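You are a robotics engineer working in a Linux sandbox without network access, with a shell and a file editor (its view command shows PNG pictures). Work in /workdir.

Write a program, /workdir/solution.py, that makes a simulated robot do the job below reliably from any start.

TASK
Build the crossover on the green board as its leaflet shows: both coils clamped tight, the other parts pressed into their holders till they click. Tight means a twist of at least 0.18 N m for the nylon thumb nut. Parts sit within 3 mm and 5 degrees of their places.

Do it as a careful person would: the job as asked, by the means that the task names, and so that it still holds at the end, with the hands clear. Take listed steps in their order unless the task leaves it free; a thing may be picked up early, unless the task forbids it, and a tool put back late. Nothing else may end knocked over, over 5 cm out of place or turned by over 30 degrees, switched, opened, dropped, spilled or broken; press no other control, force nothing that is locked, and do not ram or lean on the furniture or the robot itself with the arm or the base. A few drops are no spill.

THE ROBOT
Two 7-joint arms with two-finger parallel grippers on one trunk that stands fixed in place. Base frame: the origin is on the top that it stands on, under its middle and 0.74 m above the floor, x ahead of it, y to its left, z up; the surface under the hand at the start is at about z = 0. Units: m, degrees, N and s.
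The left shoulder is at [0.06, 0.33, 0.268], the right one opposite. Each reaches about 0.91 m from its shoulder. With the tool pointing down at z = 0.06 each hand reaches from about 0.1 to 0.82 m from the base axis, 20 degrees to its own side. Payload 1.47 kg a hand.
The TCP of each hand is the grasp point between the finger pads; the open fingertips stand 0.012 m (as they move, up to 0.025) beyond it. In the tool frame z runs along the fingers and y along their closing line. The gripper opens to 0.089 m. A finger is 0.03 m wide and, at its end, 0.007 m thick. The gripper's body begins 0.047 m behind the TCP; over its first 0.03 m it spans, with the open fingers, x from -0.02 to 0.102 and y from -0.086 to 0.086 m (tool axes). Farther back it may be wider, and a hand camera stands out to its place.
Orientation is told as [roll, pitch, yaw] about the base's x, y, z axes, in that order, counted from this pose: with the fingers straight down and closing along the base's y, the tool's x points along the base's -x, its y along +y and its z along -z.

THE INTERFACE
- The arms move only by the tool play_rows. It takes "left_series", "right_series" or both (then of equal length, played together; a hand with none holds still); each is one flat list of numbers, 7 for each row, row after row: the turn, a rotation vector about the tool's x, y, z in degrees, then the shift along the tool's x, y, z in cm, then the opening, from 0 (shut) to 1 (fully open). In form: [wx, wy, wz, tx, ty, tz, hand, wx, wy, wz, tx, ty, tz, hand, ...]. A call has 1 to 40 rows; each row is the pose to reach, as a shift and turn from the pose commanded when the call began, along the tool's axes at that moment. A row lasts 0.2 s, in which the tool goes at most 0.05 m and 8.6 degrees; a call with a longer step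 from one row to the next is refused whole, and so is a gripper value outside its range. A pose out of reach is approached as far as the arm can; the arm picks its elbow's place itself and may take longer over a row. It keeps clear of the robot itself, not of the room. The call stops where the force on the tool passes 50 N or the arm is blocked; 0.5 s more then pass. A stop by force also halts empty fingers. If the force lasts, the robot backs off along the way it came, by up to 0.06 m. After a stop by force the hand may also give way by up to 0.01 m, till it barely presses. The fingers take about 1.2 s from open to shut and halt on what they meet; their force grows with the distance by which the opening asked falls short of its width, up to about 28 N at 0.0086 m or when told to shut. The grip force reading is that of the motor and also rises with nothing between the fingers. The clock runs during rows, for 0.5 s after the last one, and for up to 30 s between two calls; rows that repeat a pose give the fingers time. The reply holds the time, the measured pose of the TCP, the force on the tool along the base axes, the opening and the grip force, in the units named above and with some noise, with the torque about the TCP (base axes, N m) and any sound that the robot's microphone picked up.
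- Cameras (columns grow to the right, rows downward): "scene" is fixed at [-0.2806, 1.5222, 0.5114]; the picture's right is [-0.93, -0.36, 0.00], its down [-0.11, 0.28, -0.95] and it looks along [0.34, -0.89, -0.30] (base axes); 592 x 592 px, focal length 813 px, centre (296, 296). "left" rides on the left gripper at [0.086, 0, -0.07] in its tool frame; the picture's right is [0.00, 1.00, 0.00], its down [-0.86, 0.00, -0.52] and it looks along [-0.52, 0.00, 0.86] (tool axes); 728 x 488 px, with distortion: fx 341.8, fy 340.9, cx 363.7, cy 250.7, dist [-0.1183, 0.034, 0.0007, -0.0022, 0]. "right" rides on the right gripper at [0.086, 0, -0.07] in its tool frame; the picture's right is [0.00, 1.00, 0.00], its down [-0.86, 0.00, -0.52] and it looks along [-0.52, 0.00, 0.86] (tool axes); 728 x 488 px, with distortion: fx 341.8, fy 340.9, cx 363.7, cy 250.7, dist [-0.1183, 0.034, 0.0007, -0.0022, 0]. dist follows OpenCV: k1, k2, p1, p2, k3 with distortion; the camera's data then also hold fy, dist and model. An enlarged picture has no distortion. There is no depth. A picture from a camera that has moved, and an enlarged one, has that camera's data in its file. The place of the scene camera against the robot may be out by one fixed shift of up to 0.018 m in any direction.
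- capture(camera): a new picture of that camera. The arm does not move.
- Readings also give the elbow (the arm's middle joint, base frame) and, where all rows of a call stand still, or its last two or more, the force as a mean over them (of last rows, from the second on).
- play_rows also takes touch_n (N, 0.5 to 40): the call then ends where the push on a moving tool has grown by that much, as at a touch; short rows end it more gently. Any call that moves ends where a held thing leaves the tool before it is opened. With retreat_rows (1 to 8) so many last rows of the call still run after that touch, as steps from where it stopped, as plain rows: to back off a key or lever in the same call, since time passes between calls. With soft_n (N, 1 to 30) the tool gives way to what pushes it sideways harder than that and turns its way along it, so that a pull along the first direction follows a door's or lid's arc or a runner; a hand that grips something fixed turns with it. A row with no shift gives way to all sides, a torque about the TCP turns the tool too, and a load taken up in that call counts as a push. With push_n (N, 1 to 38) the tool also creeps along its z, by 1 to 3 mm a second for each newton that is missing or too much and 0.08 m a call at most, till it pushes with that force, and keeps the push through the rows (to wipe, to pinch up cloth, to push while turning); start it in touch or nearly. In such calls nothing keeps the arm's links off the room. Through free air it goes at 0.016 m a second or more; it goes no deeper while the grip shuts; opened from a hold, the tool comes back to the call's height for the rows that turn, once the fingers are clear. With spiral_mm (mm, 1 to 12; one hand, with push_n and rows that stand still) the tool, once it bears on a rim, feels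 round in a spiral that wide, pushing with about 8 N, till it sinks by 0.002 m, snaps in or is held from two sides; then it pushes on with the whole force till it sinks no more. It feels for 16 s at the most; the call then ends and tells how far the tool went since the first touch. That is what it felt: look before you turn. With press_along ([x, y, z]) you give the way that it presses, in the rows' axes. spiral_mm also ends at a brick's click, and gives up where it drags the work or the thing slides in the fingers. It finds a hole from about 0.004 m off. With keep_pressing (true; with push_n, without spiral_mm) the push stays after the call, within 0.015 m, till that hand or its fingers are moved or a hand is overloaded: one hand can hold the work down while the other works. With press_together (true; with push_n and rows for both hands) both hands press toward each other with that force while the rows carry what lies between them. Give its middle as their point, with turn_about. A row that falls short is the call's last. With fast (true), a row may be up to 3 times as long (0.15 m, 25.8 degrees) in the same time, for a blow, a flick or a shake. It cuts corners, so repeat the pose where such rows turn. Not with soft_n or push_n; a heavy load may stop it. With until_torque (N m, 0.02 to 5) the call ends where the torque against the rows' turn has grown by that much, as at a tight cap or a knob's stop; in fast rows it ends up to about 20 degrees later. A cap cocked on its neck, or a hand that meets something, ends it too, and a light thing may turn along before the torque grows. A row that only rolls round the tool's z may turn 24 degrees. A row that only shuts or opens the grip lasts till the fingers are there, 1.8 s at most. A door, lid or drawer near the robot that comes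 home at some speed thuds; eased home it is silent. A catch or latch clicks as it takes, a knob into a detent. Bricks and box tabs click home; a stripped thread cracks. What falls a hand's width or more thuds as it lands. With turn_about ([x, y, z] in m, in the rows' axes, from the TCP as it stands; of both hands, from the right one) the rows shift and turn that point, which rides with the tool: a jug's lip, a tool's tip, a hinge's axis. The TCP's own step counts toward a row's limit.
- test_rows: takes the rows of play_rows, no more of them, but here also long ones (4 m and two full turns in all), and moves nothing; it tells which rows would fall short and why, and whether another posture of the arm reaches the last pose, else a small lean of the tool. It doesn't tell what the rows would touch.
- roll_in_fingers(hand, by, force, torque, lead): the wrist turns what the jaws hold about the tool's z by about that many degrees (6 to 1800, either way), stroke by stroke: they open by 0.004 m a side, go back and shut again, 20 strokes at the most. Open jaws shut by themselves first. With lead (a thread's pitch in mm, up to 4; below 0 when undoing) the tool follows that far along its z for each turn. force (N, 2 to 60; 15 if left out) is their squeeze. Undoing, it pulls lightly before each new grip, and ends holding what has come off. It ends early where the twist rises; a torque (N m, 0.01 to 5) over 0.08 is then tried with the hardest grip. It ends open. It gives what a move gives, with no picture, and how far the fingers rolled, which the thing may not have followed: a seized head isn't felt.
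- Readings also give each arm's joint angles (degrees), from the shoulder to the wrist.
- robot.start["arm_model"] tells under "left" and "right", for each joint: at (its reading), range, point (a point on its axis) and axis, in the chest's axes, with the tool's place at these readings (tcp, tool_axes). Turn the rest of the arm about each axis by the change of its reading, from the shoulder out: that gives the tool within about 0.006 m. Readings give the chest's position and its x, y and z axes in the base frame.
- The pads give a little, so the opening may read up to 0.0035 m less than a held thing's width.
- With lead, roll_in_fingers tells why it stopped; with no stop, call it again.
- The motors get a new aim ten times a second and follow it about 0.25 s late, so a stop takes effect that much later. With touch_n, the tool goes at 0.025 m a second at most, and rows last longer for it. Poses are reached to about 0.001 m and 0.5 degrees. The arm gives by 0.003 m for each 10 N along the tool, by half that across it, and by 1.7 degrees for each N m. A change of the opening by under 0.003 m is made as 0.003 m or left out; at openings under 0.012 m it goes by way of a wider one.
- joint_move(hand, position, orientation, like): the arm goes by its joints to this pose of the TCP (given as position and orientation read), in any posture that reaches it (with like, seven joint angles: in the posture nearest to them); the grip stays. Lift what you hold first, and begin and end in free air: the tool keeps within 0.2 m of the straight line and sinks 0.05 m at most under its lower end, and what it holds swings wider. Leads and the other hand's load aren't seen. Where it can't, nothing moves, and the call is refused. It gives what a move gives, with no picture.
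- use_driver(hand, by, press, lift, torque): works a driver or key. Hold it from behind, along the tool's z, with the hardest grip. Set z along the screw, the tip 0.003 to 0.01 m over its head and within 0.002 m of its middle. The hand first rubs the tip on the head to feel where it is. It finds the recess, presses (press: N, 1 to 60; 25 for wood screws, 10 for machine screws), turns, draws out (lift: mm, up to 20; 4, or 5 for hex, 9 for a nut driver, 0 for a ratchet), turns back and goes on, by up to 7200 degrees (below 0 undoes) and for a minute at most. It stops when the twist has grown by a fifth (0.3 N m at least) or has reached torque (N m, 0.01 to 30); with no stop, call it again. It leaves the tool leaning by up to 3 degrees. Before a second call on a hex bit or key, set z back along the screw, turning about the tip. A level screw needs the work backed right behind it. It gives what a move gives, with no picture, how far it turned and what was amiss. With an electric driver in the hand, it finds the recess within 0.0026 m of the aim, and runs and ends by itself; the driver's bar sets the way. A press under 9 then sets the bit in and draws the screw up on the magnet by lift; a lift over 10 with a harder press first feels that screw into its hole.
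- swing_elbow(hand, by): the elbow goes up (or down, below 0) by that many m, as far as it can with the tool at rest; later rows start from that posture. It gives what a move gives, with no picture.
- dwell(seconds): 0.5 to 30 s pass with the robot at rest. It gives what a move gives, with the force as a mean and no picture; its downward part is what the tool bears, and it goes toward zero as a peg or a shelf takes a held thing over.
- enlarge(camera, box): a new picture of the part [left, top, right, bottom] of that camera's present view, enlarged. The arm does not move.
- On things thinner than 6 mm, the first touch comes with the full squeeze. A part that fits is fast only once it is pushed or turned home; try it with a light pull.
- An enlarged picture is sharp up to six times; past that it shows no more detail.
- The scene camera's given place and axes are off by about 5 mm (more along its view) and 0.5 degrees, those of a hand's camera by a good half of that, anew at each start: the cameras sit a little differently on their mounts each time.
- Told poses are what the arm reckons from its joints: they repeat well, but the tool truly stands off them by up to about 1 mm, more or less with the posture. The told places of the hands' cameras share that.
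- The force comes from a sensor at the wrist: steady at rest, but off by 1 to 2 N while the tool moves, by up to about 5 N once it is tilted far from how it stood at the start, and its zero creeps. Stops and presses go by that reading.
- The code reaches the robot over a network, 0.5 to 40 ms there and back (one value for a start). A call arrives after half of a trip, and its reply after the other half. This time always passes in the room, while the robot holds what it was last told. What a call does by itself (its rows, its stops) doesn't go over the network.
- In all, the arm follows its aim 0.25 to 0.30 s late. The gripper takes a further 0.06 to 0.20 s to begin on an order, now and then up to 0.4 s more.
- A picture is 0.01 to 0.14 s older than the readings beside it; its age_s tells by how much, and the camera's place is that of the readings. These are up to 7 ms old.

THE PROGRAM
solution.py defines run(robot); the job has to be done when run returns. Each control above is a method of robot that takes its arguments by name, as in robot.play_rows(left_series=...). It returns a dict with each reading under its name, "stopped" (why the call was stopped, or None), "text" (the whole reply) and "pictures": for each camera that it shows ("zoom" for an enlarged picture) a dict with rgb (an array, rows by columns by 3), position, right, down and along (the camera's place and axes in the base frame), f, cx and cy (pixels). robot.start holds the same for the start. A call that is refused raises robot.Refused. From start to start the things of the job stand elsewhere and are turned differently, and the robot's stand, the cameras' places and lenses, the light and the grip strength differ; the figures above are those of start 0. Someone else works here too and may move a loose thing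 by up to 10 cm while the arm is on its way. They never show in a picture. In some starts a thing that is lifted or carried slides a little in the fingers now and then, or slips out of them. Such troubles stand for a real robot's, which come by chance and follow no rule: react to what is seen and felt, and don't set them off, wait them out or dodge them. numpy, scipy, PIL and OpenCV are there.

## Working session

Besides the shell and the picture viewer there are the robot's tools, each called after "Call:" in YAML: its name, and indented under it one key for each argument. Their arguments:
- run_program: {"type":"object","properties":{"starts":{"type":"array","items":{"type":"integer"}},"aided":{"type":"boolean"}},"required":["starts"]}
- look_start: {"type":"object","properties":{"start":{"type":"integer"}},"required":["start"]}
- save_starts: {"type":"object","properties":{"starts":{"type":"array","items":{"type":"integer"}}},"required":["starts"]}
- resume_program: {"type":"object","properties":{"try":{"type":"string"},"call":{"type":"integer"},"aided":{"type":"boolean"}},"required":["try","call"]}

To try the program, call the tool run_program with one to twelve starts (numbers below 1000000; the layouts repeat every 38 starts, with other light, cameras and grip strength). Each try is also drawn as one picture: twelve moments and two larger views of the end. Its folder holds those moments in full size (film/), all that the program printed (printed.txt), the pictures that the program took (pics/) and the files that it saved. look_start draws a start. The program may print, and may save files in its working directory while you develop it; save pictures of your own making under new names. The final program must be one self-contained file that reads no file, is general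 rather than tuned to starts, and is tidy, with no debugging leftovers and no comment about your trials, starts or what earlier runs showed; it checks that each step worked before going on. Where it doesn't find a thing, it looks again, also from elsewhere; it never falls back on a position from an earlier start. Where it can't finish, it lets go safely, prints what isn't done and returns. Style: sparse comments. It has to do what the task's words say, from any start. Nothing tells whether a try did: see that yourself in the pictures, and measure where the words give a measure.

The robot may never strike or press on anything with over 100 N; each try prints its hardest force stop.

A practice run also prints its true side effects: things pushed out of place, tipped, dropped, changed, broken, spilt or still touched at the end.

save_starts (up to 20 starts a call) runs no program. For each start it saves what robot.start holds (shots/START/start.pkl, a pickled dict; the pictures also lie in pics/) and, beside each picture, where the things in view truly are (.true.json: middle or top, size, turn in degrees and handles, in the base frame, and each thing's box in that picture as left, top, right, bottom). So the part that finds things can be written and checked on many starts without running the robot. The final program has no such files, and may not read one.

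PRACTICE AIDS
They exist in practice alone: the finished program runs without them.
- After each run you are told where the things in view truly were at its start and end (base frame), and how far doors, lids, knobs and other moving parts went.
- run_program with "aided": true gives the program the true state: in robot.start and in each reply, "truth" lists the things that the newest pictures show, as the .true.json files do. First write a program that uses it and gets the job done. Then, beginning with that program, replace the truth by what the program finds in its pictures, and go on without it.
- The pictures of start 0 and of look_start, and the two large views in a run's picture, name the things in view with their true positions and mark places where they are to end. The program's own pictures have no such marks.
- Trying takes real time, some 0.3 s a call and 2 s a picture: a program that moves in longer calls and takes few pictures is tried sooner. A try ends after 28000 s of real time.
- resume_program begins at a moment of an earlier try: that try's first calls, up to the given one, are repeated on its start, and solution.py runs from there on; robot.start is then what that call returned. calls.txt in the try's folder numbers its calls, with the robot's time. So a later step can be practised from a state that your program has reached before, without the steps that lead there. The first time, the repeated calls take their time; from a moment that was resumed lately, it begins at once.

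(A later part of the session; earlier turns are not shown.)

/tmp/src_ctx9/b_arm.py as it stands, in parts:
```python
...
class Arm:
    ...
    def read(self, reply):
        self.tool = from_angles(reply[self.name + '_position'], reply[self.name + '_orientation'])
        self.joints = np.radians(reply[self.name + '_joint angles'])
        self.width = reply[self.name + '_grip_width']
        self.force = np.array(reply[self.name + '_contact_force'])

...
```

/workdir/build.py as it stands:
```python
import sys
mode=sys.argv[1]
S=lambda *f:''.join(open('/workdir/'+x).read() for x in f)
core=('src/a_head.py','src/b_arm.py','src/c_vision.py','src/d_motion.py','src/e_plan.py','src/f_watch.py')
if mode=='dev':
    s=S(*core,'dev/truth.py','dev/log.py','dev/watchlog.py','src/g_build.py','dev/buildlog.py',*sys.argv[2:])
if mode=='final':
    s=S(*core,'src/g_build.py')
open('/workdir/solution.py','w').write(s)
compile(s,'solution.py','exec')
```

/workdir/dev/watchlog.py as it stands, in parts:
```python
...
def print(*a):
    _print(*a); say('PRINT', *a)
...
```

```bash
cd /workdir; R=$(ls runs | grep -E "^0(29|31|32|33|36|25)_"); echo $R | wc -w; A=$(echo "$R" | awk 'NR%2'); B=$(echo "$R" | awk 'NR%2==0'); (python3 dev/replay.py $A > /tmp/r0.txt 2>&1 &); timeout 570 python3 dev/replay.py $B > /tmp/r1.txt 2>&1; cat /tmp/r0.txt /tmp/r1.txt | cut -c1-170
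```

```text
42
base 85
025_start13 cpu 33 rss 269 [ 300.103 -130.765] 0.9/inf 0.8/inf 1.1/inf 0.8/inf 1.2/6 1.5/4 0.1/2 1.0/1 1.0/2 0.3/2 0.7/2 0.5/0
029_start11 cpu 33 rss 273 [199.817 -80.201] 0.3/inf 0.9/inf 2.1/inf 0.5/inf 0.7/6 0.4/1 1.4/3 0.5/2 1.6/2 0.4/4 0.2/2 1.4/1
029_start29 cpu 27 rss 275 [299.679 -29.886] 0.7/inf 0.5/inf 0.6/inf 1.2/inf 0.3/5 0.9/4 0.7/2 0.5/2 1.0/7 0.7/3 0.5/1 0.7/2
029_start32 cpu 27 rss 275 [300.073 -30.599] 0.7/inf 0.4/inf 0.4/inf 0.6/inf 0.4/4 0.1/4 0.4/1 0.4/1 0.2/5 0.5/4 0.2/2 0.6/2
029_start34 cpu 31 rss 277 [300.333 -79.587] 0.8/inf 0.9/inf 0.5/inf 1.0/inf 1.2/4 0.2/5 1.2/3 1.0/2 0.9/5 0.6/3 0.7/1 0.3/1
031_start27 cpu 28 rss 277 [ 299.652 -129.546] 0.3/inf 0.6/inf 0.2/inf 0.4/inf 1.0/4 0.5/4 0.7/1 1.0/1 1.4/7 0.6/2 1.7/1 0.7/0
031_start77 cpu 29 rss 277 [299.889 -30.293] 0.5/inf 0.2/inf 0.4/inf 0.4/inf 0.5/6 0.3/5 0.7/3 0.4/1 1.0/6 0.4/3 0.2/2 0.2/1
031_start79 cpu 29 rss 277 [ 299.794 -229.953] 0.4/inf 0.6/inf 0.3/inf 1.2/inf 1.8/5 0.8/3 1.2/2 0.8/1 0.9/3 0.3/5 1.3/1 0.5/2
031_start81 cpu 26 rss 277 [ 300.455 -129.748] 0.7/inf 0.4/inf 0.7/inf 0.6/inf 0.7/8 0.8/4 0.6/2 0.3/1 0.8/6 0.5/2 0.9/2 1.3/1
032_start82 cpu 26 rss 277 [300.145 -30.357] 0.3/inf 0.6/inf 0.4/inf 0.3/inf 0.4/4 0.4/3 0.4/2 0.8/2 0.5/4 0.5/3 0.1/2 0.3/0
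032_start84 cpu 37 rss 277 [ 299.47  -129.857] 1.3/inf 0.5/inf 1.3/inf 0.1/inf 0.4/7 0.5/4 1.0/1 0.8/1 0.6/6 0.2/3 0.6/2 1.4/1
032_start88 cpu 28 rss 277 [ 300.353 -129.49 ] 0.3/inf 0.6/inf 0.4/inf 0.2/inf 1.0/5 1.0/5 0.7/2 0.3/2 0.3/4 0.7/3 0.7/1 0.6/1
032_start92 cpu 28 rss 277 [299.446  20.243] 0.8/inf 1.4/inf 0.4/inf 0.5/inf 0.6/1 0.3/4 0.4/1 0.6/2 0.9/4 0.4/2 1.8/2 0.3/1
033_start102 cpu 29 rss 277 [ 301.178 -130.173] 1.8/inf 0.9/inf 0.7/inf 0.2/inf 0.7/2 0.3/4 1.2/2 1.0/2 0.9/5 1.6/3 0.7/2 2.1/2
033_start117 cpu 27 rss 277 [ 299.181 -230.226] 0.3/inf 0.7/inf 0.5/inf 0.8/inf 0.6/6 0.4/4 0.5/2 1.3/1 0.2/3 1.0/5 0.3/2 0.6/2
033_start125 cpu 31 rss 277 [199.932 -79.953] 0.9/inf 0.1/inf 0.6/inf 0.3/inf 0.2/3 0.9/0 0.6/3 0.3/2 0.8/3 0.7/3 0.7/2 0.7/0
033_start96 cpu 32 rss 277 [300.048  70.078] 0.2/inf 0.6/inf 0.5/inf 0.2/inf 0.4/6 0.2/3 0.8/1 0.5/3 0.6/6 0.6/2 0.2/2 0.1/1
036_start190 cpu 34 rss 277 [249.417 219.603] 0.4/inf 0.6/inf 0.3/inf 0.1/inf 0.7/1 0.5/6 1.1/2 0.8/1 0.3/4 0.7/4 0.7/1 0.6/2
base 84
025_start14 cpu 36 rss 271 [ 300.213 -129.927] 0.1/inf 0.8/inf 0.2/inf 0.4/inf 0.6/6 0.7/6 0.8/3 0.5/2 0.9/5 0.7/3 0.4/2 0.5/2
029_start28 cpu 29 rss 272 [ 299.971 -230.006] 0.7/inf 0.5/inf 0.9/inf 0.6/inf 0.5/7 0.6/5 0.0/3 0.4/2 0.7/3 0.4/3 0.6/1 0.4/1
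029_start30 cpu 27 rss 274 [ 250.004 -180.019] 0.4/inf 0.4/inf 0.8/inf 0.6/inf 0.7/5 0.4/5 0.3/1 0.5/2 0.7/3 0.0/2 0.4/2 0.1/1
029_start33 cpu 30 rss 274 [300.349 -79.599] 0.3/inf 0.7/inf 0.4/inf 1.4/inf 0.9/8 0.4/7 0.4/2 1.0/3 1.1/6 0.1/3 1.3/0 0.9/2
029_start35 cpu 35 rss 275 [299.733 270.455] 0.3/inf 0.8/inf 0.9/inf 1.2/inf 1.1/3 0.5/4 1.0/1 0.2/1 0.4/6 0.7/3 0.3/3 0.3/1
031_start76 cpu 32 rss 275 [250.472 220.073] 0.7/inf 0.8/inf 0.9/inf 0.7/inf 0.2/0 1.1/6 0.5/2 1.2/1 0.7/4 1.1/4 0.3/1 0.1/2
031_start78 cpu 26 rss 275 [ 299.88  -131.037] 0.4/inf 0.8/inf 0.8/inf 0.4/inf 0.2/5 1.2/5 0.4/1 0.9/3 0.7/6 0.6/4 1.1/3 0.5/2
031_start80 cpu 27 rss 275 [299.533 -29.399] 0.6/inf 0.1/inf 0.8/inf 0.9/inf 1.1/6 0.5/7 0.5/2 1.2/2 0.5/5 0.9/3 0.9/3 0.9/1
031_start82 cpu 25 rss 275 [300.064 -30.574] 0.1/inf 0.4/inf 0.8/inf 0.4/inf 0.4/3 0.5/3 0.4/2 0.4/2 0.5/4 0.3/3 0.2/2 0.2/0
032_start83 cpu 27 rss 275 [ 299.878 -180.169] 0.3/inf 2.8/inf 3.0/inf 0.2/inf 0.5/5 4.1/4 2.8/2 0.3/3 2.8/3 1.3/4 2.3/1 8.4/1
032_start86 cpu 35 rss 275 [300.38  -30.471] 0.8/inf 0.5/inf 0.4/inf 1.1/inf 0.8/4 0.7/7 1.3/3 0.3/2 0.3/6 0.7/4 0.6/1 0.3/2
032_start91 cpu 29 rss 275 [299.809 -30.128] 0.7/inf 0.5/inf 0.6/inf 0.4/inf 0.6/6 0.9/6 1.2/2 0.7/2 0.8/5 0.4/3 0.7/2 0.1/1
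032_start93 cpu 26 rss 275 [301.592 -80.257] 1.9/inf 0.5/inf 0.6/inf 1.6/inf 1.3/7 0.3/4 0.4/2 1.9/2 0.2/5 1.7/4 0.8/1 1.2/3
033_start114 cpu 31 rss 275 [249.781 220.144] 1.0/inf 0.6/inf 2.0/inf 1.6/inf 1.7/1 2.0/6 1.6/2 1.0/1 2.2/4 1.4/4 1.1/1 1.5/2
033_start123 cpu 33 rss 275 [300.431 370.377] 0.4/inf 0.4/inf 0.4/inf 1.5/inf 0.8/2 0.8/3 0.3/1 0.8/2 0.1/5 0.3/1 0.3/1 0.8/3
033_start95 cpu 34 rss 276 [299.865  69.972] 0.5/inf 0.8/inf 0.8/inf 0.9/inf 0.3/8 0.5/4 0.4/2 0.3/2 0.6/5 0.4/3 1.1/2 1.2/1
033_start98 cpu 30 rss 276 [ 300.041 -180.04 ] 0.6/inf 1.1/inf 0.2/inf 0.7/inf 0.3/7 0.7/5 0.4/3 0.2/3 0.7/6 0.7/4 0.8/2 0.4/2
036_start193 cpu 31 rss 276 [ 300.496 -230.285] 0.5/inf 0.5/inf 1.2/inf 0.4/inf 0.7/7 0.5/4 0.7/2 0.4/1 0.8/4 0.4/5 0.9/2 0.9/2
```

```bash
cd /workdir; grep -E "THING|BOARD|accept|inhand|offer " runs/032_start83/log.txt | cut -c1-130 | head -60; ls runs/032_start83/data | grep -c board; cat /tmp/r0.txt /tmp/r1.txt | tail -3 | cut -c1-170
```

```text
BOARD [ 299.9 -180.2   21. ] [ 0.   0.  -0.4] leaflet True cpu 24
  THING large coil [101.3  64.8  14. ] err [ 0.3 -0.2  0. ] dz0 dy0 tilt 0/0 sure inf
  THING small coil [ 210.5 -452.2   10. ] err [-2.5 -1.2  0. ] dz0 dy0 tilt 0/0 sure inf
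  THING thumb nut [ 328.6 -396.9    8. ] err [-2.4 -1.9  0. ] dz0 dy0 tilt 0/0 sure inf
  THING thumb nut [348.9 144.8   8. ] err [-0.1 -0.2  0. ] dz0 dy0 tilt 0/0 sure inf
  THING white resistor [381.5  66.    7. ] err [-0.5 -0.   0. ] dz0 dy0 tilt 90/90 sure 5
  THING green resistor [ 453.4 -341.2    6. ] err [-2.6 -3.2  0. ] dz0 dy0 tilt 90/90 BIGERR sure 4
  THING plug [ 259.5 -388.2    7. ] err [-2.5 -1.2  0. ] dz0 dy0 tilt 90/90 sure 2
  THING plug [293.3 191.1   7. ] err [0.3 0.1 0. ] dz0 dy0 tilt 90/90 sure 3
  THING red capacitor [ 420.6 -201.7   11. ] err [-0.4 -2.7  0. ] dz1 dy0 tilt 90/90 sure 3
  THING yellow capacitor [323.1  25.7   8. ] err [ 0.1 -1.3  0. ] dz0 dy0 tilt 90/90 sure 4
  THING blue capacitor [ 360.4 -464.6   15. ] err [-1.6 -1.6  0. ] dz5 dy0 tilt 90/90 sure 2
  THING black capacitor [269.1  74.6  11. ] err [ 4.1 -7.4  0. ] dz179 dy0 tilt 90/90 BIGERR sure 1
   accept large coil merit 0.68 sure inf err [ 0.5 -0.5  0. ] dz0 dy0 tilt 0/0 
   inhand large coil err [-0.1 -0.2 -0.6] dz0 dy0 tilt 0/0 board [ 0.1 -0.6]
   accept small coil merit 0.72 sure inf err [-1.5 -0.3  0. ] dz0 dy0 tilt 0/0 
   inhand small coil err [ 0.8 -1.1  0.1] dz0 dy0 tilt 0/0 board [-0.  -0.3]
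   accept thumb nut merit 0.78 sure inf err [-0.9 -0.2  0. ] dz0 dy0 tilt 0/0 
   inhand thumb nut err [ 0.3 -0.9  0.1] dz0 dy0 tilt 0/1 board [-0.2 -0.4]
   accept thumb nut merit 0.75 sure inf err [-0.2 -0.6  0. ] dz0 dy0 tilt 0/0 
   inhand thumb nut err [ 1.2  1.  -0.7] dz0 dy0 tilt 0/1 board [-0.3 -0.2]
   accept white resistor merit 0.84 sure 53 err [-0.1  0.6  0. ] dz0 dy0 tilt 90/90 
   offer white resistor err [-2.6  1.4  0.1] dz0 dy0 tilt 0/0 sure 50
   inhand white resistor err [ 0.7  0.4 -0.2] dz1 dy1 tilt 0/1 board [ 0.3 -0.1]
   accept green resistor merit 0.94 sure 39 err [-1.1 -0.7  0. ] dz0 dy0 tilt 90/90 
   offer green resistor err [-1.2  0.9  0.3] dz0 dy0 tilt 0/0 sure 52
   inhand green resistor err [ 0.3  1.  -0.9] dz1 dy1 tilt 0/1 board [0.4 1.2]
   accept plug merit 1.01 sure 15 err [-1.5 -0.5  0. ] dz1 dy0 tilt 90/90 
   offer plug err [-1.4  1.   1.1] dz4 dy4 tilt 0/4 sure 27
   inhand plug err [ 0.4  1.  -0.4] dz4 dy4 tilt 0/4 board [0.1 0.2]
   accept plug merit 1.04 sure 19 err [-0.2 -0.1  0. ] dz0 dy0 tilt 90/90 
   offer plug err [-1.  -0.7  0.8] dz0 dy0 tilt 0/0 sure 19
   inhand plug err [-0.6 -1.9  0.3] dz0 dy0 tilt 0/0 board [2.1 0.5]
   accept red capacitor merit 0.95 sure 43 err [-0.1  0.   0. ] dz0 dy0 tilt 90/90 
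   offer red capacitor err [-0.5  0.7  0.9] dz0 dy0 tilt 0/0 sure 44
   inhand red capacitor err [-0.1 -0.3 -0.1] dz0 dy1 tilt 0/0 board [-3.  -1.7]
   accept yellow capacitor merit 1.02 sure 27 err [ 0.1 -0.6  0. ] dz0 dy0 tilt 90/90 
   offer yellow capacitor err [-0.4 -0.3  0.3] dz0 dy0 tilt 0/0 sure 33
   inhand yellow capacitor err [ 1.   0.8 -0.3] dz1 dy1 tilt 0/1 board [0.1 0.1]
   accept blue capacitor merit 0.79 sure 4 err [-0.6  0.2  0. ] dz4 dy0 tilt 90/90 
   offer blue capacitor err [-2.1 -0.3  0.3] dz180 dy0 tilt 0/180 sure 6
   inhand blue capacitor err [-0.2  0.6 -0.5] dz180 dy0 tilt 0/180 board [0.2 1.2]
   inhand blue capacitor err [-5.9  0.6 14.3] dz170 dy0 tilt 10/180 BIGERR board [-0.4  1.1]
   inhand blue capacitor err [-2.5 -0.3  8.2] dz157 dy0 tilt 7/151 BIGERR board [0. 0.]
   accept blue capacitor merit 0.79 sure 29 err [-0.5  0.2  0. ] dz0 dy0 tilt 180/180 MOVED 14
   accept blue capacitor merit 0.92 sure 13 err [-0.8 -0.2  0. ] dz0 dy0 tilt 180/180 
   inhand blue capacitor err [-1.  -0.3  0.5] dz0 dy0 tilt 180/180 board [0. 0.]
   accept blue capacitor merit 0.91 sure 27 err [ 0.1 -0.9  0. ] dz180 dy0 tilt 90/90 
   offer blue capacitor err [-1.6  0.5  0. ] dz1 dy0 tilt 0/1 sure 38
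   inhand blue capacitor err [ 0.4  0.6 -0.6] dz0 dy0 tilt 0/0 board [ 0.1 -0.1]
   accept black capacitor merit 0.80 sure 14 err [ 0.4 -0.7  0. ] dz180 dy0 tilt 90/90 MOVED 8
   offer black capacitor err [-1.5  0.3  0.9] dz1 dy0 tilt 0/1 sure 51
   inhand black capacitor err [ 0.2  1.  -0.5] dz1 dy0 tilt 0/1 board [0.  0.3]
6
033_start95 cpu 34 rss 276 [299.865  69.972] 0.5/inf 0.8/inf 0.8/inf 0.9/inf 0.3/8 0.5/4 0.4/2 0.3/2 0.6/5 0.4/3 1.1/2 1.2/1
033_start98 cpu 30 rss 276 [ 300.041 -180.04 ] 0.6/inf 1.1/inf 0.2/inf 0.7/inf 0.3/7 0.7/5 0.4/3 0.2/3 0.7/6 0.7/4 0.8/2 0.4/2
036_start193 cpu 31 rss 276 [ 300.496 -230.285] 0.5/inf 0.5/inf 1.2/inf 0.4/inf 0.7/7 0.5/4 0.7/2 0.4/1 0.8/4 0.4/5 0.9/2 0.9/2
```

```bash
cd /workdir; cat runs/03[3-8]*/log.txt | grep -E "^ *[0-9.]+ (joint|play|roll)" | sed -E 's/^.* g-?[0-9]+ //; s/\[[^]]*\]//g; s/-?[0-9]+(\.[0-9]+)?/N/g' | tr '|' '\n' | sed 's/^ *//;s/ *$//' | sort | uniq -c | sort -rn | head -40 | cut -c1-220
```

```text
  16772 
    347 stopped in row N (right hand): the force on the tool changed by as much as was asked; the commanded pose now lies on the row's line, as far along as the tool got
    304 stopped in row N (left hand): the force on the tool changed by as much as was asked; the commanded pose now lies on the row's line, as far along as the tool got
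    256 heard: snap
    239 strokes: N
    239 fingers rolled: N
     81 the right tool went since the first touch:
     71 stopped: the twist at the wrist rose to the torque asked for
     60 the left tool went since the first touch:
     57 heard: thud
     42 stopped in row N (right hand): it sank and bears again, or is held from two sides; the commanded pose is now the measured one
     38 stopped in row N (left hand): it sank and bears again, or is held from two sides; the commanded pose is now the measured one
     11 left hand out of reach, approached as far as the arm can: row N (row N: the arm would meet the robot's body; short by N m and N degrees)
      4 stopped (left hand): the held thing left the tool; the commanded pose is now the measured one
      3 stopped: it has come off its thread and is still held
      2 stopped: the grip shut on nothing
      2 stopped in row N (left hand): the held thing left the tool; the commanded pose is now the measured one
      2 stopped in row N (left hand): the force on the tool passed its limit at N N (the readings are from after the stop); the commanded pose is now the measured one
      2 stopped (right hand): the held thing left the tool; the commanded pose is now the measured one
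      1 stopped in row N (right hand): the held thing left the tool; the commanded pose is now the measured one
      1 stopped in row N (left hand): i
      1 stopped (right hand): the force on the tool passed its limit at N N (the readings are from after the stop); the commanded pose is now the measured one
      1 right hand out of reach, approached as far as the arm can: row N (row N: the arm would meet the robot's body; short by N m and N degrees)
      1 heard: thud, thud
```

```bash
cd /workdir; grep -n -B4 -A2 "passed its limit" runs/03[3-8]*/log.txt | sed 's/  */ /g' | cut -c1-230
```

```text
runs/037_start209/log.txt-1231-2601.2 play_ r [450.4 -40.7 111.8] F [-0.5 -0.5 0.4] w36.3 g0 
runs/037_start209/log.txt-1232-2605.1 play_ r {'touch_n': 5} [450.8 -40.5 26.9] F [-0.4 -0.5 0.4] w36.3 g0 
runs/037_start209/log.txt-1233-2606.5 play_ r [450.7 -40.5 26.8] F [-0.3 -0.4 0.4] w21.5 g28 
runs/037_start209/log.txt-1234-2607.7 play_ r [450.5 -41.4 111.9] F [-0.6 -0.2 0.3] w21.5 g28 
runs/037_start209/log.txt:1235:2612.5 joint r [350.9 -81.8 104.4] F [ 0.8 -3.8 -0.8] w22.6 g16 [43, 23, 0, 108, -3, 86, -2] stopped (right hand): the force on the tool passed its limit at 67 N (the readings are from after the stop
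runs/037_start209/log.txt-1236-2613.3 play_ r [349.1 -77.5 105.7] F [-1.2 0.4 0.5] w21.8 g28 
runs/037_start209/log.txt:1237:PRINT C2: the right arm was stopped: stopped (right hand): the force on the tool passed its limit at 67 N (the readings are from after the stop); the commanded pose is now the measured one
runs/037_start209/log.txt-1238-2616.6 joint r [262.8 -5. 216.2] F [-1.8 -0.7 -0.3] w21.5 g28 [21, 10, -2, 139, 72, 98, 26] 
runs/037_start209/log.txt-1239-2617.6 joint r [287.8 14.4 197.6] F [-1.8 -0.8 -0.1] w21.5 g28 [21, 14, -2, 140, 81, 95, 26] 
--
runs/037_start209/log.txt-1259-2637.3 play_ l {'push_n': 12} [345.8 33.9 87.5] F [-3.3 4.6 13. ] w21.8 g28 
runs/037_start209/log.txt-1260-2654.1 play_ l {'push_n': 26, 'spiral_mm': 4} [344.7 34.2 84.6] F [-3.8 -2.1 9.6] w21.5 g28 the left tool went since the first touch: [-0.0013, 0.0003, -0.0027]
runs/037_start209/log.txt-1261-2655.9 play_ l {'push_n': 26} [345.6 34.5 79. ] F [-4.9 1.5 24.4] w21.5 g28 
runs/037_start209/log.txt-1262-2672.6 play_ l {'push_n': 35, 'spiral_mm': 4} [345.3 33.8 77.4] F [1.4 2.1 6.4] w21.5 g28 the left tool went since the first touch: [-0.0002, -0.0006, -0.0017]
runs/037_start209/log.txt:1263:2674.3 play_ l {'push_n': 35} [343. 34.7 68.7] F [-0.9 2.4 4.7] w21.5 g28 stopped in row 6 (left hand): the force on the tool passed its limit at 50 N (the readings are from after the stop); the comm
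runs/037_start209/log.txt-1264-2675.5 play_ l [344.5 34.5 156.4] F [-0.6 0.8 0.1] w21.5 g28 
runs/037_start209/log.txt-1265-PRINT C2: the black capacitor does not click home
--
runs/037_start209/log.txt-1424-2970.5 play_ l {'push_n': 12} [346. 33.1 78.8] F [-3.4 4.5 12.9] w21.8 g28 
runs/037_start209/log.txt-1425-2987.2 play_ l {'push_n': 26, 'spiral_mm': 4} [351.6 35.5 75.8] F [-3.7 1.5 5.9] w21.8 g28 the left tool went since the first touch: [0.0054, 0.0023, -0.0029]
runs/037_start209/log.txt-1426-2989.0 play_ l {'push_n': 26} [352.1 35.3 73.5] F [-7.3 5.4 27.8] w21.8 g28 
runs/037_start209/log.txt-1427-2997.3 play_ l {'push_n': 35, 'spiral_mm': 4} [347.9 39.4 64.4] F [-1.1 1.1 0.1] w21.5 g28 the left tool went since the first touch: [-0.0043, 0.0043, -0.009] | stopped in row 3 (left hand): it sank 
runs/037_start209/log.txt:1428:2998.7 play_ l {'push_n': 35} [348.5 39.3 62.5] F [-1.8 1.9 2.4] w21.5 g28 stopped in row 5 (left hand): the force on the tool passed its limit at 50 N (the readings are from after the stop); the com
runs/037_start209/log.txt-1429-2999.9 play_ l [348.4 39.6 147.1] F [-0.8 1.3 -0.3] w21.5 g28 
runs/037_start209/log.txt-1430-PRINT C2: the black capacitor does not click home
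```

```bash
cd /workdir; python3 build.py dev && python3 dev/undefined.py; awk 'length>120' src/*.py; cat > dev/check.py <<'E'
# per run: troubles, end of log
import sys,glob,re
for run in sorted(glob.glob(f'/workdir/runs/{sys.argv[1]}_*')):
    t=open(run+'/log.txt').read()
    print(run[14:],'steps',t.count('STEP '),'snaps',t.count('heard: snap'),'tight',t.count('torque asked'),'searches',t.count('SEARCH'),'refused',t.count('REFUSED'),'bigerr',len(re.findall(r'(accept|inhand|offer).*BIGERR',t)),'limit',t.count('passed its limit'),'cpu',re.findall(r'cpu (\d+)',t)[-1])
E
```

```text
undefined [] []
unused ['leaflet_of']
```

Call:
run_program:
  starts: [229,232,236,238,239,241,243,244]
  aided: true

```text
start 229: the program ran to its end; ended at 1073 s after 435 calls; force stops 0; side effects: none; picture: runs/039_start229/film.png
truly, at the start (base frame, m): large coil middle [0.412, 0.196, 0.014], turned 63.0 degrees; small coil middle [0.344, -0.303, 0.01], turned 62.0 degrees; nylon thumb nut middle [0.331, -0.232, 0.008], turned 147.0 degrees; nylon thumb nut middle [0.226, 0.364, 0.008], turned -178.0 degrees; ceramic resistor middle [0.429, 0.269, 0.007], turned -169.0 degrees; ceramic resistor middle [0.4, -0.224, 0.006], turned 98.0 degrees; terminal plug middle [0.081, -0.203, 0.007], turned -161.0 degrees; terminal plug middle [0.282, 0.272, 0.007], turned 172.0 degrees; film capacitor middle [0.478, -0.236, 0.011], turned 93.0 degrees; film capacitor middle [0.137, -0.124, 0.008], turned -15.0 degrees; round capacitor middle [0.215, -0.24, 0.015], turned -35.0 degrees; round capacitor middle [0.193, 0.223, 0.011], turned 7.0 degrees; crossover leaflet middle [0.601, 0.062, 0.133], turned -98.0 degrees; crossover board middle [0.3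, -0.03, 0.035], turned -90.0 degrees; felt pad middle [0.385, -0.44, 0.01], turned 90.0 degrees
truly, at the end (base frame, m): large coil middle [0.334, 0.049, 0.035], turned 87.0 degrees; small coil middle [0.341, -0.118, 0.031], turned 108.0 degrees; nylon thumb nut middle [0.335, 0.05, 0.057], turned 144.0 degrees; nylon thumb nut middle [0.342, -0.118, 0.049], turned 146.0 degrees; ceramic resistor middle [0.292, -0.038, 0.031], turned 90.0 degrees; ceramic resistor middle [0.248, -0.038, 0.03], turned 90.0 degrees; terminal plug middle [0.244, -0.118, 0.032], turned 90.0 degrees; terminal plug middle [0.236, 0.058, 0.032], turned 90.0 degrees; film capacitor middle [0.274, 0.048, 0.037], turned 90.0 degrees; film capacitor middle [0.288, -0.116, 0.034], turned 90.0 degrees; round capacitor middle [0.345, -0.018, 0.044], turned -50.0 degrees; round capacitor middle [0.345, -0.066, 0.039], turned 31.0 degrees; window brace middle [0.239, -0.485, 0.047], turned -90.0 degrees; window brace middle [0.291, -0.485, 0.047], turned -90.0 degrees; brace rack middle [0.265, -0.485, 0.014], turned -90.0 degrees; felt pad middle [0.38, -0.535, 0.01], turned 90.0 degrees
L1: the thumb nut has slid in the fingers
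R1: the fingers did not close on the white resistor

start 232: the program ran to its end; ended at 1072 s after 432 calls; force stops 0; side effects: none; picture: runs/039_start232/film.png
truly, at the start (base frame, m): large coil middle [0.264, 0.195, 0.014], turned 175.0 degrees; small coil middle [0.427, -0.251, 0.01], turned -167.0 degrees; nylon thumb nut middle [0.306, -0.263, 0.008], turned -23.0 degrees; nylon thumb nut middle [0.419, -0.013, 0.008], turned -167.0 degrees; ceramic resistor middle [0.149, 0.182, 0.007], turned -41.0 degrees; ceramic resistor middle [0.245, -0.349, 0.006], turned -81.0 degrees; terminal plug middle [0.365, -0.273, 0.007], turned -115.0 degrees; terminal plug middle [0.251, 0.282, 0.007], turned 34.0 degrees; film capacitor middle [0.135, -0.21, 0.011], turned 85.0 degrees; film capacitor middle [0.116, -0.017, 0.008], turned 19.0 degrees; round capacitor middle [0.175, -0.098, 0.015], turned -30.0 degrees; round capacitor middle [0.404, 0.219, 0.011], turned -31.0 degrees; crossover leaflet middle [0.583, 0.065, 0.133], turned -99.0 degrees; crossover board middle [0.3, -0.03, 0.035], turned -90.0 degrees; felt pad middle [0.385, -0.44, 0.01], turned 90.0 degrees; window brace middle [0.291, -0.485, 0.047], turned -90.0 degrees
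truly, at the end (base frame, m): large coil middle [0.334, 0.05, 0.035], turned 149.0 degrees; small coil middle [0.342, -0.119, 0.031], turned -133.0 degrees; nylon thumb nut middle [0.335, 0.05, 0.057], turned 34.0 degrees; nylon thumb nut middle [0.342, -0.118, 0.049], turned 155.0 degrees; ceramic resistor middle [0.292, -0.038, 0.031], turned 90.0 degrees; ceramic resistor middle [0.248, -0.038, 0.03], turned 90.0 degrees; terminal plug middle [0.236, 0.058, 0.032], turned 90.0 degrees; terminal plug middle [0.244, -0.118, 0.032], turned 90.0 degrees; film capacitor middle [0.274, 0.048, 0.037], turned 90.0 degrees; film capacitor middle [0.288, -0.116, 0.034], turned 90.0 degrees; round capacitor middle [0.346, -0.018, 0.044], turned 29.0 degrees; round capacitor middle [0.346, -0.066, 0.039], turned 20.0 degrees; window brace middle [0.239, -0.485, 0.047], turned -90.0 degrees; window brace middle [0.291, -0.485, 0.047], turned -90.0 degrees; brace rack middle [0.265, -0.485, 0.014], turned -90.0 degrees; felt pad middle [0.38, -0.535, 0.01], turned 90.0 degrees

start 236: the program ran to its end; ended at 1032 s after 405 calls; force stops 0; side effects: none; picture: runs/039_start236/film.png
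truly, at the start (base frame, m): large coil middle [0.309, 0.072, 0.014], turned -83.0 degrees; small coil middle [0.198, -0.308, 0.01], turned -71.0 degrees; nylon thumb nut middle [0.163, -0.224, 0.008], turned 41.0 degrees; nylon thumb nut middle [0.185, 0.217, 0.008], turned 1.0 degrees; ceramic resistor middle [0.472, 0.17, 0.007], turned 66.0 degrees; ceramic resistor middle [0.396, -0.396, 0.006], turned -175.0 degrees; terminal plug middle [0.433, -0.147, 0.007], turned -110.0 degrees; terminal plug middle [0.421, -0.058, 0.007], turned 153.0 degrees; film capacitor middle [0.279, -0.441, 0.011], turned -39.0 degrees; film capacitor middle [0.129, -0.11, 0.008], turned -118.0 degrees; round capacitor middle [0.434, -0.239, 0.015], turned -42.0 degrees; round capacitor middle [0.196, 0.069, 0.011], turned 123.0 degrees; crossover leaflet middle [0.597, -0.179, 0.133], turned -89.0 degrees; crossover board middle [0.3, -0.13, 0.035], turned -90.0 degrees; felt pad middle [0.385, -0.54, 0.01], turned 90.0 degrees
truly, at the end (base frame, m): large coil middle [0.335, -0.05, 0.035], turned -82.0 degrees; small coil middle [0.342, -0.218, 0.031], turned -59.0 degrees; nylon thumb nut middle [0.335, -0.049, 0.057], turned -121.0 degrees; nylon thumb nut middle [0.342, -0.217, 0.049], turned -107.0 degrees; ceramic resistor middle [0.292, -0.137, 0.031], turned 90.0 degrees; ceramic resistor middle [0.248, -0.137, 0.03], turned 90.0 degrees; terminal plug middle [0.236, -0.041, 0.032], turned 90.0 degrees; terminal plug middle [0.244, -0.217, 0.032], turned 90.0 degrees; film capacitor middle [0.274, -0.051, 0.037], turned 90.0 degrees; film capacitor middle [0.288, -0.215, 0.034], turned 90.0 degrees; round capacitor middle [0.346, -0.117, 0.044], turned 40.0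 degrees; round capacitor middle [0.346, -0.165, 0.039], turned 21.0 degrees; window brace middle [0.239, -0.585, 0.047], turned -90.0 degrees; window brace middle [0.291, -0.585, 0.047], turned -90.0 degrees; brace rack middle [0.265, -0.585, 0.014], turned -90.0 degrees; felt pad middle [0.385, -0.54, 0.01], turned 90.0 degrees

start 238: the program ran to its end; ended at 1064 s after 424 calls; force stops 0; side effects: none; picture: runs/039_start238/film.png
truly, at the start (base frame, m): large coil middle [0.116, 0.182, 0.014], turned -160.0 degrees; small coil middle [0.399, -0.242, 0.01], turned 175.0 degrees; nylon thumb nut middle [0.221, -0.284, 0.008], turned -55.0 degrees; nylon thumb nut middle [0.099, 0.103, 0.008], turned 109.0 degrees; ceramic resistor middle [0.287, 0.238, 0.007], turned 45.0 degrees; ceramic resistor middle [0.413, -0.335, 0.006], turned -102.0 degrees; terminal plug middle [0.234, -0.397, 0.007], turned -171.0 degrees; terminal plug middle [0.504, 0.257, 0.007], turned -75.0 degrees; film capacitor middle [0.302, -0.289, 0.011], turned 44.0 degrees; film capacitor middle [0.485, 0.157, 0.008], turned 119.0 degrees; round capacitor middle [0.223, -0.229, 0.015], turned 83.0 degrees; round capacitor middle [0.196, 0.198, 0.011], turned -3.0 degrees; crossover leaflet middle [0.588, -0.116, 0.133], turned -87.0 degrees; crossover board middle [0.3, -0.03, 0.035], turned -90.0 degrees; felt pad middle [0.385, -0.44, 0.01], turned 90.0 degrees; window brace middle [0.291, -0.485, 0.047], turned -90.0 degrees
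truly, at the end (base frame, m): large coil middle [0.334, 0.05, 0.035], turned 69.0 degrees; small coil middle [0.342, -0.117, 0.031], turned -142.0 degrees; nylon thumb nut middle [0.342, -0.118, 0.049], turned 20.0 degrees; nylon thumb nut middle [0.335, 0.05, 0.057], turned 129.0 degrees; ceramic resistor middle [0.292, -0.038, 0.031], turned 90.0 degrees; ceramic resistor middle [0.248, -0.038, 0.03], turned 90.0 degrees; terminal plug middle [0.244, -0.118, 0.032], turned -89.0 degrees; terminal plug middle [0.236, 0.058, 0.032], turned 90.0 degrees; film capacitor middle [0.274, 0.048, 0.037], turned 90.0 degrees; film capacitor middle [0.288, -0.116, 0.034], turned 90.0 degrees; round capacitor middle [0.346, -0.018, 0.044], turned -50.0 degrees; round capacitor middle [0.346, -0.065, 0.039], turned 7.0 degrees; window brace middle [0.239, -0.485, 0.047], turned -90.0 degrees; window brace middle [0.291, -0.485, 0.047], turned -90.0 degrees; brace rack middle [0.265, -0.485, 0.014], turned -90.0 degrees; felt pad middle [0.38, -0.535, 0.01], turned 90.0 degrees
OUT: the plug slipped out of the left hand

start 239: the program ran to its end; ended at 1162 s after 471 calls; force stops 0; side effects: none; picture: runs/039_start239/film.png
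truly, at the start (base frame, m): large coil middle [0.11, 0.136, 0.014], turned 64.0 degrees; nylon thumb nut middle [0.343, -0.23, 0.008], turned 14.0 degrees; nylon thumb nut middle [0.355, -0.124, 0.008], turned 87.0 degrees; ceramic resistor middle [0.245, 0.355, 0.007], turned 105.0 degrees; ceramic resistor middle [0.017, -0.25, 0.006], turned -140.0 degrees; terminal plug middle [0.282, -0.387, 0.007], turned 48.0 degrees; terminal plug middle [0.226, 0.238, 0.007], turned 76.0 degrees; film capacitor middle [0.061, -0.449, 0.011], turned 86.0 degrees; film capacitor middle [0.265, 0.143, 0.008], turned -151.0 degrees; round capacitor middle [0.046, -0.131, 0.015], turned -58.0 degrees; round capacitor middle [-0.024, 0.173, 0.011], turned 102.0 degrees; crossover leaflet middle [0.498, -0.064, 0.133], turned -93.0 degrees; crossover board middle [0.2, -0.08, 0.035], turned -90.0 degrees; felt pad middle [0.285, -0.49, 0.01], turned 90.0 degrees; felt pad middle [0.365, -0.545, 0.01], turned 90.0 degrees; window brace middle [0.191, -0.535, 0.047], turned -90.0 degrees
truly, at the end (base frame, m): small coil middle [0.242, -0.168, 0.031], turned 99.0 degrees; nylon thumb nut middle [0.242, -0.168, 0.049], turned 104.0 degrees; ceramic resistor middle [0.192, -0.088, 0.031], turned 90.0 degrees; ceramic resistor middle [0.148, -0.088, 0.03], turned 90.0 degrees; terminal plug middle [0.136, 0.008, 0.032], turned 90.0 degrees; terminal plug middle [0.144, -0.168, 0.032], turned 90.0 degrees; film capacitor middle [0.188, -0.166, 0.034], turned 90.0 degrees; round capacitor middle [0.246, -0.068, 0.044], turned 44.0 degrees; round capacitor middle [0.246, -0.116, 0.039], turned 31.0 degrees; window brace middle [0.191, -0.535, 0.047], turned -90.0 degrees;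 window brace middle [0.139, -0.535, 0.047], turned -90.0 degrees; felt pad middle [0.28, -0.585, 0.01], turned 90.0 degrees; felt pad middle [0.285, -0.49, 0.01], turned 90.0 degrees; brace rack middle [0.165, -0.535, 0.014], turned -90.0 degrees; felt pad middle [0.365, -0.545, 0.01], turned 90.0 degrees; driver cover middle [0.19, 0.675, 0.022], turned -90.0 degrees
R2: no clear route for the left arm
R2: no clear route for the left arm

start 241: the program ran to its end; ended at 1158 s after 468 calls; force stops 0; side effects: none; picture: runs/039_start241/film.png
truly, at the start (base frame, m): large coil middle [0.344, 0.245, 0.014], turned -82.0 degrees; small coil middle [0.299, -0.365, 0.01], turned 92.0 degrees; nylon thumb nut middle [0.343, -0.462, 0.008], turned -101.0 degrees; nylon thumb nut middle [0.354, 0.108, 0.008], turned -24.0 degrees; ceramic resistor middle [0.513, 0.123, 0.007], turned 36.0 degrees; ceramic resistor middle [0.221, -0.401, 0.006], turned 37.0 degrees; terminal plug middle [0.425, -0.117, 0.007], turned -22.0 degrees; terminal plug middle [0.256, 0.161, 0.007], turned -86.0 degrees; film capacitor middle [0.198, -0.321, 0.011], turned 87.0 degrees; film capacitor middle [0.042, 0.116, 0.008], turned -109.0 degrees; round capacitor middle [0.172, -0.035, 0.015], turned -104.0 degrees; round capacitor middle [0.179, -0.121, 0.011], turned -57.0 degrees; crossover board middle [0.3, -0.13, 0.035], turned -90.0 degrees; crossover leaflet middle [0.597, -0.175, 0.133], turned -97.0 degrees
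truly, at the end (base frame, m): large coil middle [0.335, -0.049, 0.035], turned 176.0 degrees; small coil middle [0.341, -0.217, 0.031], turned 99.0 degrees; nylon thumb nut middle [0.342, -0.218, 0.049], turned -97.0 degrees; nylon thumb nut middle [0.335, -0.05, 0.057], turned -73.0 degrees; ceramic resistor middle [0.292, -0.138, 0.031], turned 90.0 degrees; ceramic resistor middle [0.248, -0.138, 0.03], turned 90.0 degrees; terminal plug middle [0.244, -0.218, 0.032], turned 90.0 degrees; terminal plug middle [0.236, -0.042, 0.032], turned -90.0 degrees; film capacitor middle [0.274, -0.052, 0.037], turned 90.0 degrees; film capacitor middle [0.288, -0.216, 0.034], turned 90.0 degrees; round capacitor middle [0.345, -0.117, 0.044], turned 23.0 degrees; round capacitor middle [0.346, -0.166, 0.039], turned -22.0 degrees; window brace middle [0.239, -0.585, 0.047], turned -90.0 degrees; window brace middle [0.291, -0.585, 0.047], turned -90.0 degrees; brace rack middle [0.265, -0.585, 0.014], turned -90.0 degrees; driver cover middle [0.29, 0.625, 0.022], turned -90.0 degrees
L1: the fingers did not close on the large coil
L2: the thumb nut has slid in the fingers
IN: the plug slipped out of the left hand

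start 243: the program ran to its end; ended at 976 s after 368 calls; force stops 0; side effects: none; picture: runs/039_start243/film.png
truly, at the start (base frame, m): large coil middle [0.333, 0.378, 0.014], turned -90.0 degrees; small coil middle [0.446, -0.215, 0.01], turned -84.0 degrees; nylon thumb nut middle [0.442, -0.125, 0.008], turned 92.0 degrees; nylon thumb nut middle [0.209, 0.161, 0.008], turned -58.0 degrees; ceramic resistor middle [0.399, 0.267, 0.007], turned -144.0 degrees; ceramic resistor middle [0.359, -0.274, 0.006], turned 124.0 degrees; terminal plug middle [0.416, -0.329, 0.007], turned 11.0 degrees; terminal plug middle [0.263, 0.3, 0.007], turned -148.0 degrees; film capacitor middle [0.105, -0.003, 0.011], turned -71.0 degrees; film capacitor middle [0.158, -0.064, 0.008], turned 6.0 degrees; round capacitor middle [0.498, -0.283, 0.015], turned -161.0 degrees; round capacitor middle [0.43, 0.348, 0.011], turned -48.0 degrees; crossover leaflet middle [0.599, -0.013, 0.133], turned -86.0 degrees; crossover board middle [0.3, -0.03, 0.035], turned -90.0 degrees; felt pad middle [0.385, -0.44, 0.01], turned 90.0 degrees; window brace middle [0.291, -0.485, 0.047], turned -90.0 degrees
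truly, at the end (base frame, m): large coil middle [0.334, 0.05, 0.035], turned 166.0 degrees; small coil middle [0.341, -0.118, 0.031], turned -40.0 degrees; nylon thumb nut middle [0.334, 0.05, 0.057], turned 39.0 degrees; nylon thumb nut middle [0.342, -0.118, 0.049], turned -148.0 degrees; ceramic resistor middle [0.292, -0.038, 0.031], turned 90.0 degrees; ceramic resistor middle [0.248, -0.038, 0.03], turned 90.0 degrees; terminal plug middle [0.235, 0.058, 0.032], turned 90.0 degrees; terminal plug middle [0.244, -0.118, 0.032], turned 90.0 degrees; film capacitor middle [0.273, 0.048, 0.037], turned 90.0 degrees; film capacitor middle [0.288, -0.116, 0.034], turned 90.0 degrees; round capacitor middle [0.345, -0.018, 0.044], turned -39.0 degrees; round capacitor middle [0.346, -0.066, 0.039], turned 20.0 degrees; window brace middle [0.239, -0.485, 0.047], turned -90.0 degrees; window brace middle [0.291, -0.485, 0.047], turned -90.0 degrees; brace rack middle [0.265, -0.485, 0.014], turned -90.0 degrees; felt pad middle [0.38, -0.535, 0.01], turned 90.0 degrees
R1: the hand met something on its way down

start 244: the program ran to its end; ended at 1072 s after 423 calls; force stops 0; side effects: none; picture: runs/039_start244/film.png
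truly, at the start (base frame, m): large coil middle [0.551, 0.377, 0.014], turned -61.0 degrees; small coil middle [0.413, -0.236, 0.01], turned 116.0 degrees; nylon thumb nut middle [0.115, -0.037, 0.008], turned -76.0 degrees; nylon thumb nut middle [0.341, 0.22, 0.008], turned 130.0 degrees; ceramic resistor middle [0.205, 0.346, 0.007], turned 133.0 degrees; ceramic resistor middle [0.1, -0.108, 0.006], turned -145.0 degrees; terminal plug middle [0.418, 0.009, 0.007], turned -58.0 degrees; terminal plug middle [0.174, 0.018, 0.007], turned -6.0 degrees; film capacitor middle [0.223, -0.221, 0.011], turned 106.0 degrees; film capacitor middle [0.093, 0.156, 0.008], turned 62.0 degrees; round capacitor middle [0.53, -0.199, 0.015], turned 110.0 degrees; round capacitor middle [0.242, 0.184, 0.011], turned 54.0 degrees; crossover leaflet middle [0.585, 0.084, 0.133], turned -84.0 degrees; crossover board middle [0.3, 0.02, 0.035], turned -90.0 degrees
truly, at the end (base frame, m): large coil middle [0.334, 0.101, 0.035], turned -109.0 degrees; small coil middle [0.342, -0.068, 0.031], turned 104.0 degrees; nylon thumb nut middle [0.342, -0.068, 0.049], turned -47.0 degrees; nylon thumb nut middle [0.335, 0.1, 0.057], turned 76.0 degrees; ceramic resistor middle [0.292, 0.012, 0.031], turned 90.0 degrees; ceramic resistor middle [0.248, 0.012, 0.03], turned 90.0 degrees; terminal plug middle [0.236, 0.108, 0.032], turned 90.0 degrees; terminal plug middle [0.244, -0.068, 0.032], turned 90.0 degrees; film capacitor middle [0.274, 0.098, 0.037], turned 90.0 degrees; film capacitor middle [0.288, -0.066, 0.034], turned 90.0 degrees; round capacitor middle [0.346, 0.032, 0.044], turned -40.0 degrees; round capacitor middle [0.345, -0.016, 0.039], turned -27.0 degrees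; window brace middle [0.239, -0.435, 0.047], turned -90.0 degrees; window brace middle [0.291, -0.435, 0.047], turned -90.0 degrees; small speaker cabinet middle [0.28, -0.71, 0.05], turned -90.0 degrees; brace rack middle [0.265, -0.435, 0.014], turned -90.0 degrees
```

```bash
cd /workdir; python3 dev/check.py 039; for s in 229 241 243; do grep -B9 -E "PRINT.*(did not close|met something|has slid)" runs/039_start$s/log.txt | sed 's/: the force on the tool changed.*/ T/;s/  */ /g' | cut -c1-150; done; ls runs/039_start229
```

```text
039_start229 steps 12 snaps 8 tight 2 searches 1 refused 0 bigerr 0 limit 0 cpu 105
039_start232 steps 12 snaps 8 tight 2 searches 0 refused 0 bigerr 0 limit 0 cpu 108
039_start236 steps 12 snaps 8 tight 2 searches 0 refused 4 bigerr 0 limit 0 cpu 95
039_start238 steps 12 snaps 8 tight 2 searches 1 refused 7 bigerr 0 limit 0 cpu 92
039_start239 steps 12 snaps 8 tight 2 searches 0 refused 6 bigerr 0 limit 0 cpu 166
039_start241 steps 12 snaps 8 tight 2 searches 2 refused 0 bigerr 0 limit 0 cpu 110
039_start243 steps 12 snaps 8 tight 2 searches 0 refused 1 bigerr 0 limit 0 cpu 85
039_start244 steps 12 snaps 8 tight 2 searches 0 refused 0 bigerr 0 limit 0 cpu 102
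 accept thumb nut merit 0.74 sure inf err [0.9 0.5 0. ] dz0 dy0 tilt 0/0 
 162.1 play_ r [ 332.5 -231.4 112.2] F [ 0.4 0.3 -0.1] w40.3 g0 
 166.0 play_ r {'touch_n': 5} [ 332.1 -231. 27.5] F [-0.2 0.3 0.2] w40.3 g0 
 167.3 play_ r [ 332.2 -231.1 27.8] F [0.1 0.2 0.5] w25.2 g28 
 168.5 play_ r [ 332. -231.2 112.3] F [0. 0.5 0.1] w25.2 g28 
 170.5 joint r [335.6 51.5 162.2] F [ 0.5 -0.2 0. ] w25.2 g28 [54, 4, 0, 123, 0, 52, -116] 
 pic 25 seat
 held q0.31 slid [ 0.2 0. -2.2] rot [0. 0. 0.] 
 inhand thumb nut err [-0.7 0.7 0.1] dz0 dy0 tilt 0/0 board [ 0.9 -0.8]
PRINT L1: the thumb nut has slid in the fingers
--
 577.7 joint l [431.2 259.7 107.3] F [ 0.3 -0.6 -0.1] w38.0 g0 [4, -6, 7, 146, 1, 40, -69] 
 579.9 play_ l [431. 261.3 107.3] F [ 0.1 -0.1 0.1] w74.0 g0 
 pic 33 sight
 accept white resistor merit 1.08 sure 46 err [ 0.4 -0.7 0. ] dz0 dy0 tilt 90/90 
 581.3 play_ l [431. 261.1 107.2] F [0.1 0. 0. ] w74.0 g0 
 585.2 play_ l {'touch_n': 5} [430.6 261.9 22.8] F [-0.2 -0.5 -0.1] w74.0 g0 
 587.1 play_ l [431.2 261.6 24.6] F [-0.8 0.1 6.4] w0.0 g20 
 589.3 play_ l [431.6 261.4 24.4] F [-0.2 -0.3 -0.2] w73.6 g0 
 590.4 play_ l [430.2 261.6 107.1] F [-0.3 -0.3 -0.6] w73.6 g0 
PRINT R1: the fingers did not close on the white resistor
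 110.7 joint r [344.8 245.4 111.3] F [-0.1 -0.1 0.2] w89.0 g0 [63, 40, 1, 79, -1, 61, 18] 
 111.9 play_ r [344.8 245.4 112.3] F [-0.2 0. 0.4] w72.0 g0 
 pic 20 sight
 accept large coil merit 0.64 sure inf err [0.6 0.3 0. ] dz0 dy0 tilt 0/0 
 113.1 play_ r [344.8 245.4 112.3] F [-0.2 0. 0.4] w72.0 g0 
 117.0 play_ r {'touch_n': 5} [344.6 245. 26.5] F [-0.1 -0.3 0.3] w72.0 g0 
 118.8 play_ r [345. 245.8 26.9] F [-0.2 -0.1 0.2] w0.0 g20 
 120.5 play_ r [345. 245.8 26.8] F [-0.2 0. 0.2] w71.7 g0 
 121.7 play_ r [344.5 244.9 110.5] F [0. 0.1 0.2] w71.7 g0 
PRINT L1: the fingers did not close on the large coil
--
 accept thumb nut merit 0.73 sure inf err [ 0.5 -0.3 0. ] dz0 dy0 tilt 0/0 
 390.0 play_ r [ 343.9 -462.2 112.5] F [0. 0. 0.2] w38.1 g0 
 393.9 play_ r {'touch_n': 5} [ 343.7 -462.6 27.4] F [-0.1 0. 0.2] w38.1 g0 
 395.3 play_ r [ 343.6 -462.6 27.4] F [-0.1 0.1 0.2] w25.3 g28 
 396.4 play_ r [ 342.8 -462. 112.2] F [ 0. 0.2 -0.3] w25.3 g28 
 398.7 joint r [ 342.1 -218.1 153.1] F [-0.1 -0.1 -0.4] w25.0 g28 [22, -28, 0, 156, 0, 52, -88] 
 pic 32 seat
 held q0.35 slid [-0.4 -0.1 -3.9] rot [0. 0. 0.] SLID
 inhand thumb nut err [-0.3 -0. -0.6] dz0 dy0 tilt 0/0 board [-0. 0.2]
PRINT L2: the thumb nut has slid in the fingers
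STEP R1 white resistor cpu 47
 535.9 joint l [403.1 260.1 107.7] F [-0.2 -0.2 -0.4] w38.1 g0 [11, -11, 1, 151, 0, 40, -43] 
 538.3 play_ l [402.5 261. 107.5] F [-0.3 -0.1 -0.4] w73.8 g0 
 pic 28 sight
 accept white resistor merit 1.09 sure 26 err [-0.4 -0.2 0. ] dz0 dy0 tilt 90/90 
 539.6 play_ l [402.5 260.9 107.4] F [-0.3 -0.1 -0.5] w73.8 g0 
 543.6 play_ l {'touch_n': 5} [403. 261.2 31.3] F [ 0.2 -0.2 1.7] w74.5 g0 stopped in row 17 (left hand) T
 544.8 play_ l [402.8 261.2 30.9] F [-0.2 -0.3 -0.4] w82.3 g0 
 545.7 play_ l [402.1 261. 107.4] F [-0.4 0. -0.2] w82.3 g0 
PRINT R1: the hand met something on its way down
calib.pkl
calls.txt
data
film
film.png
log.txt
pics
printed.txt
seen.json
solution.py
start.pkl
states
world.pkl
```

```bash
cd /workdir; grep -A8 -E "PRINT.*(did not close|met something)" runs/039_start2{43,29,41}/log.txt | grep -E "accept|FOUND" | cut -c1-200; cat dev/buildlog.py; cat runs/039_start229/calls.txt | head -5
```

```text
runs/039_start243/log.txt-   accept white resistor merit 0.76 sure 41 err [0.1 0.3 0. ] dz0 dy0 tilt 90/90 MOVED 64
runs/039_start229/log.txt-   accept white resistor merit 0.89 sure 0 err [ 0.  -0.1  0. ] dz0 dy0 tilt 90/90 MOVED 85
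runs/039_start229/log.txt-   FOUND [427.  352.9   7. ] err [ 0.  -0.1  0. ] dz0 dy0 tilt 90/90 {'name': 'ceramic resistor', 'centre': [0.427, 0.353, 0.007], 'size': [0.06, 0.014, 0.019], 'yaw': -155.0


@_wrap(Builder, 'fit')
def _(old, self, step):
    os.makedirs('states', exist_ok=True)
    pickle.dump(dict(board=self.board, things=[(t.kind.name, t.pose, t.seated, t.lost, t.surety) for t in self.things], clutter=dict(self.clutter.__dict__, room=None)), open('states/%d.pkl' % STEPS.index(step), 'wb'))
    say('STEP', step.label, step.kind.name, 'cpu %.0f' % time.process_time()); return old(self, step)
@_wrap(Builder, 'wind_up')
def _(old, self):
    old(self); say('END cpu %.0f' % time.process_time())
1 1.2 s play_rows
2 2.3 s play_rows
3 5.1 s joint_move
4 6.9 s joint_move
5 6.9 s capture
```

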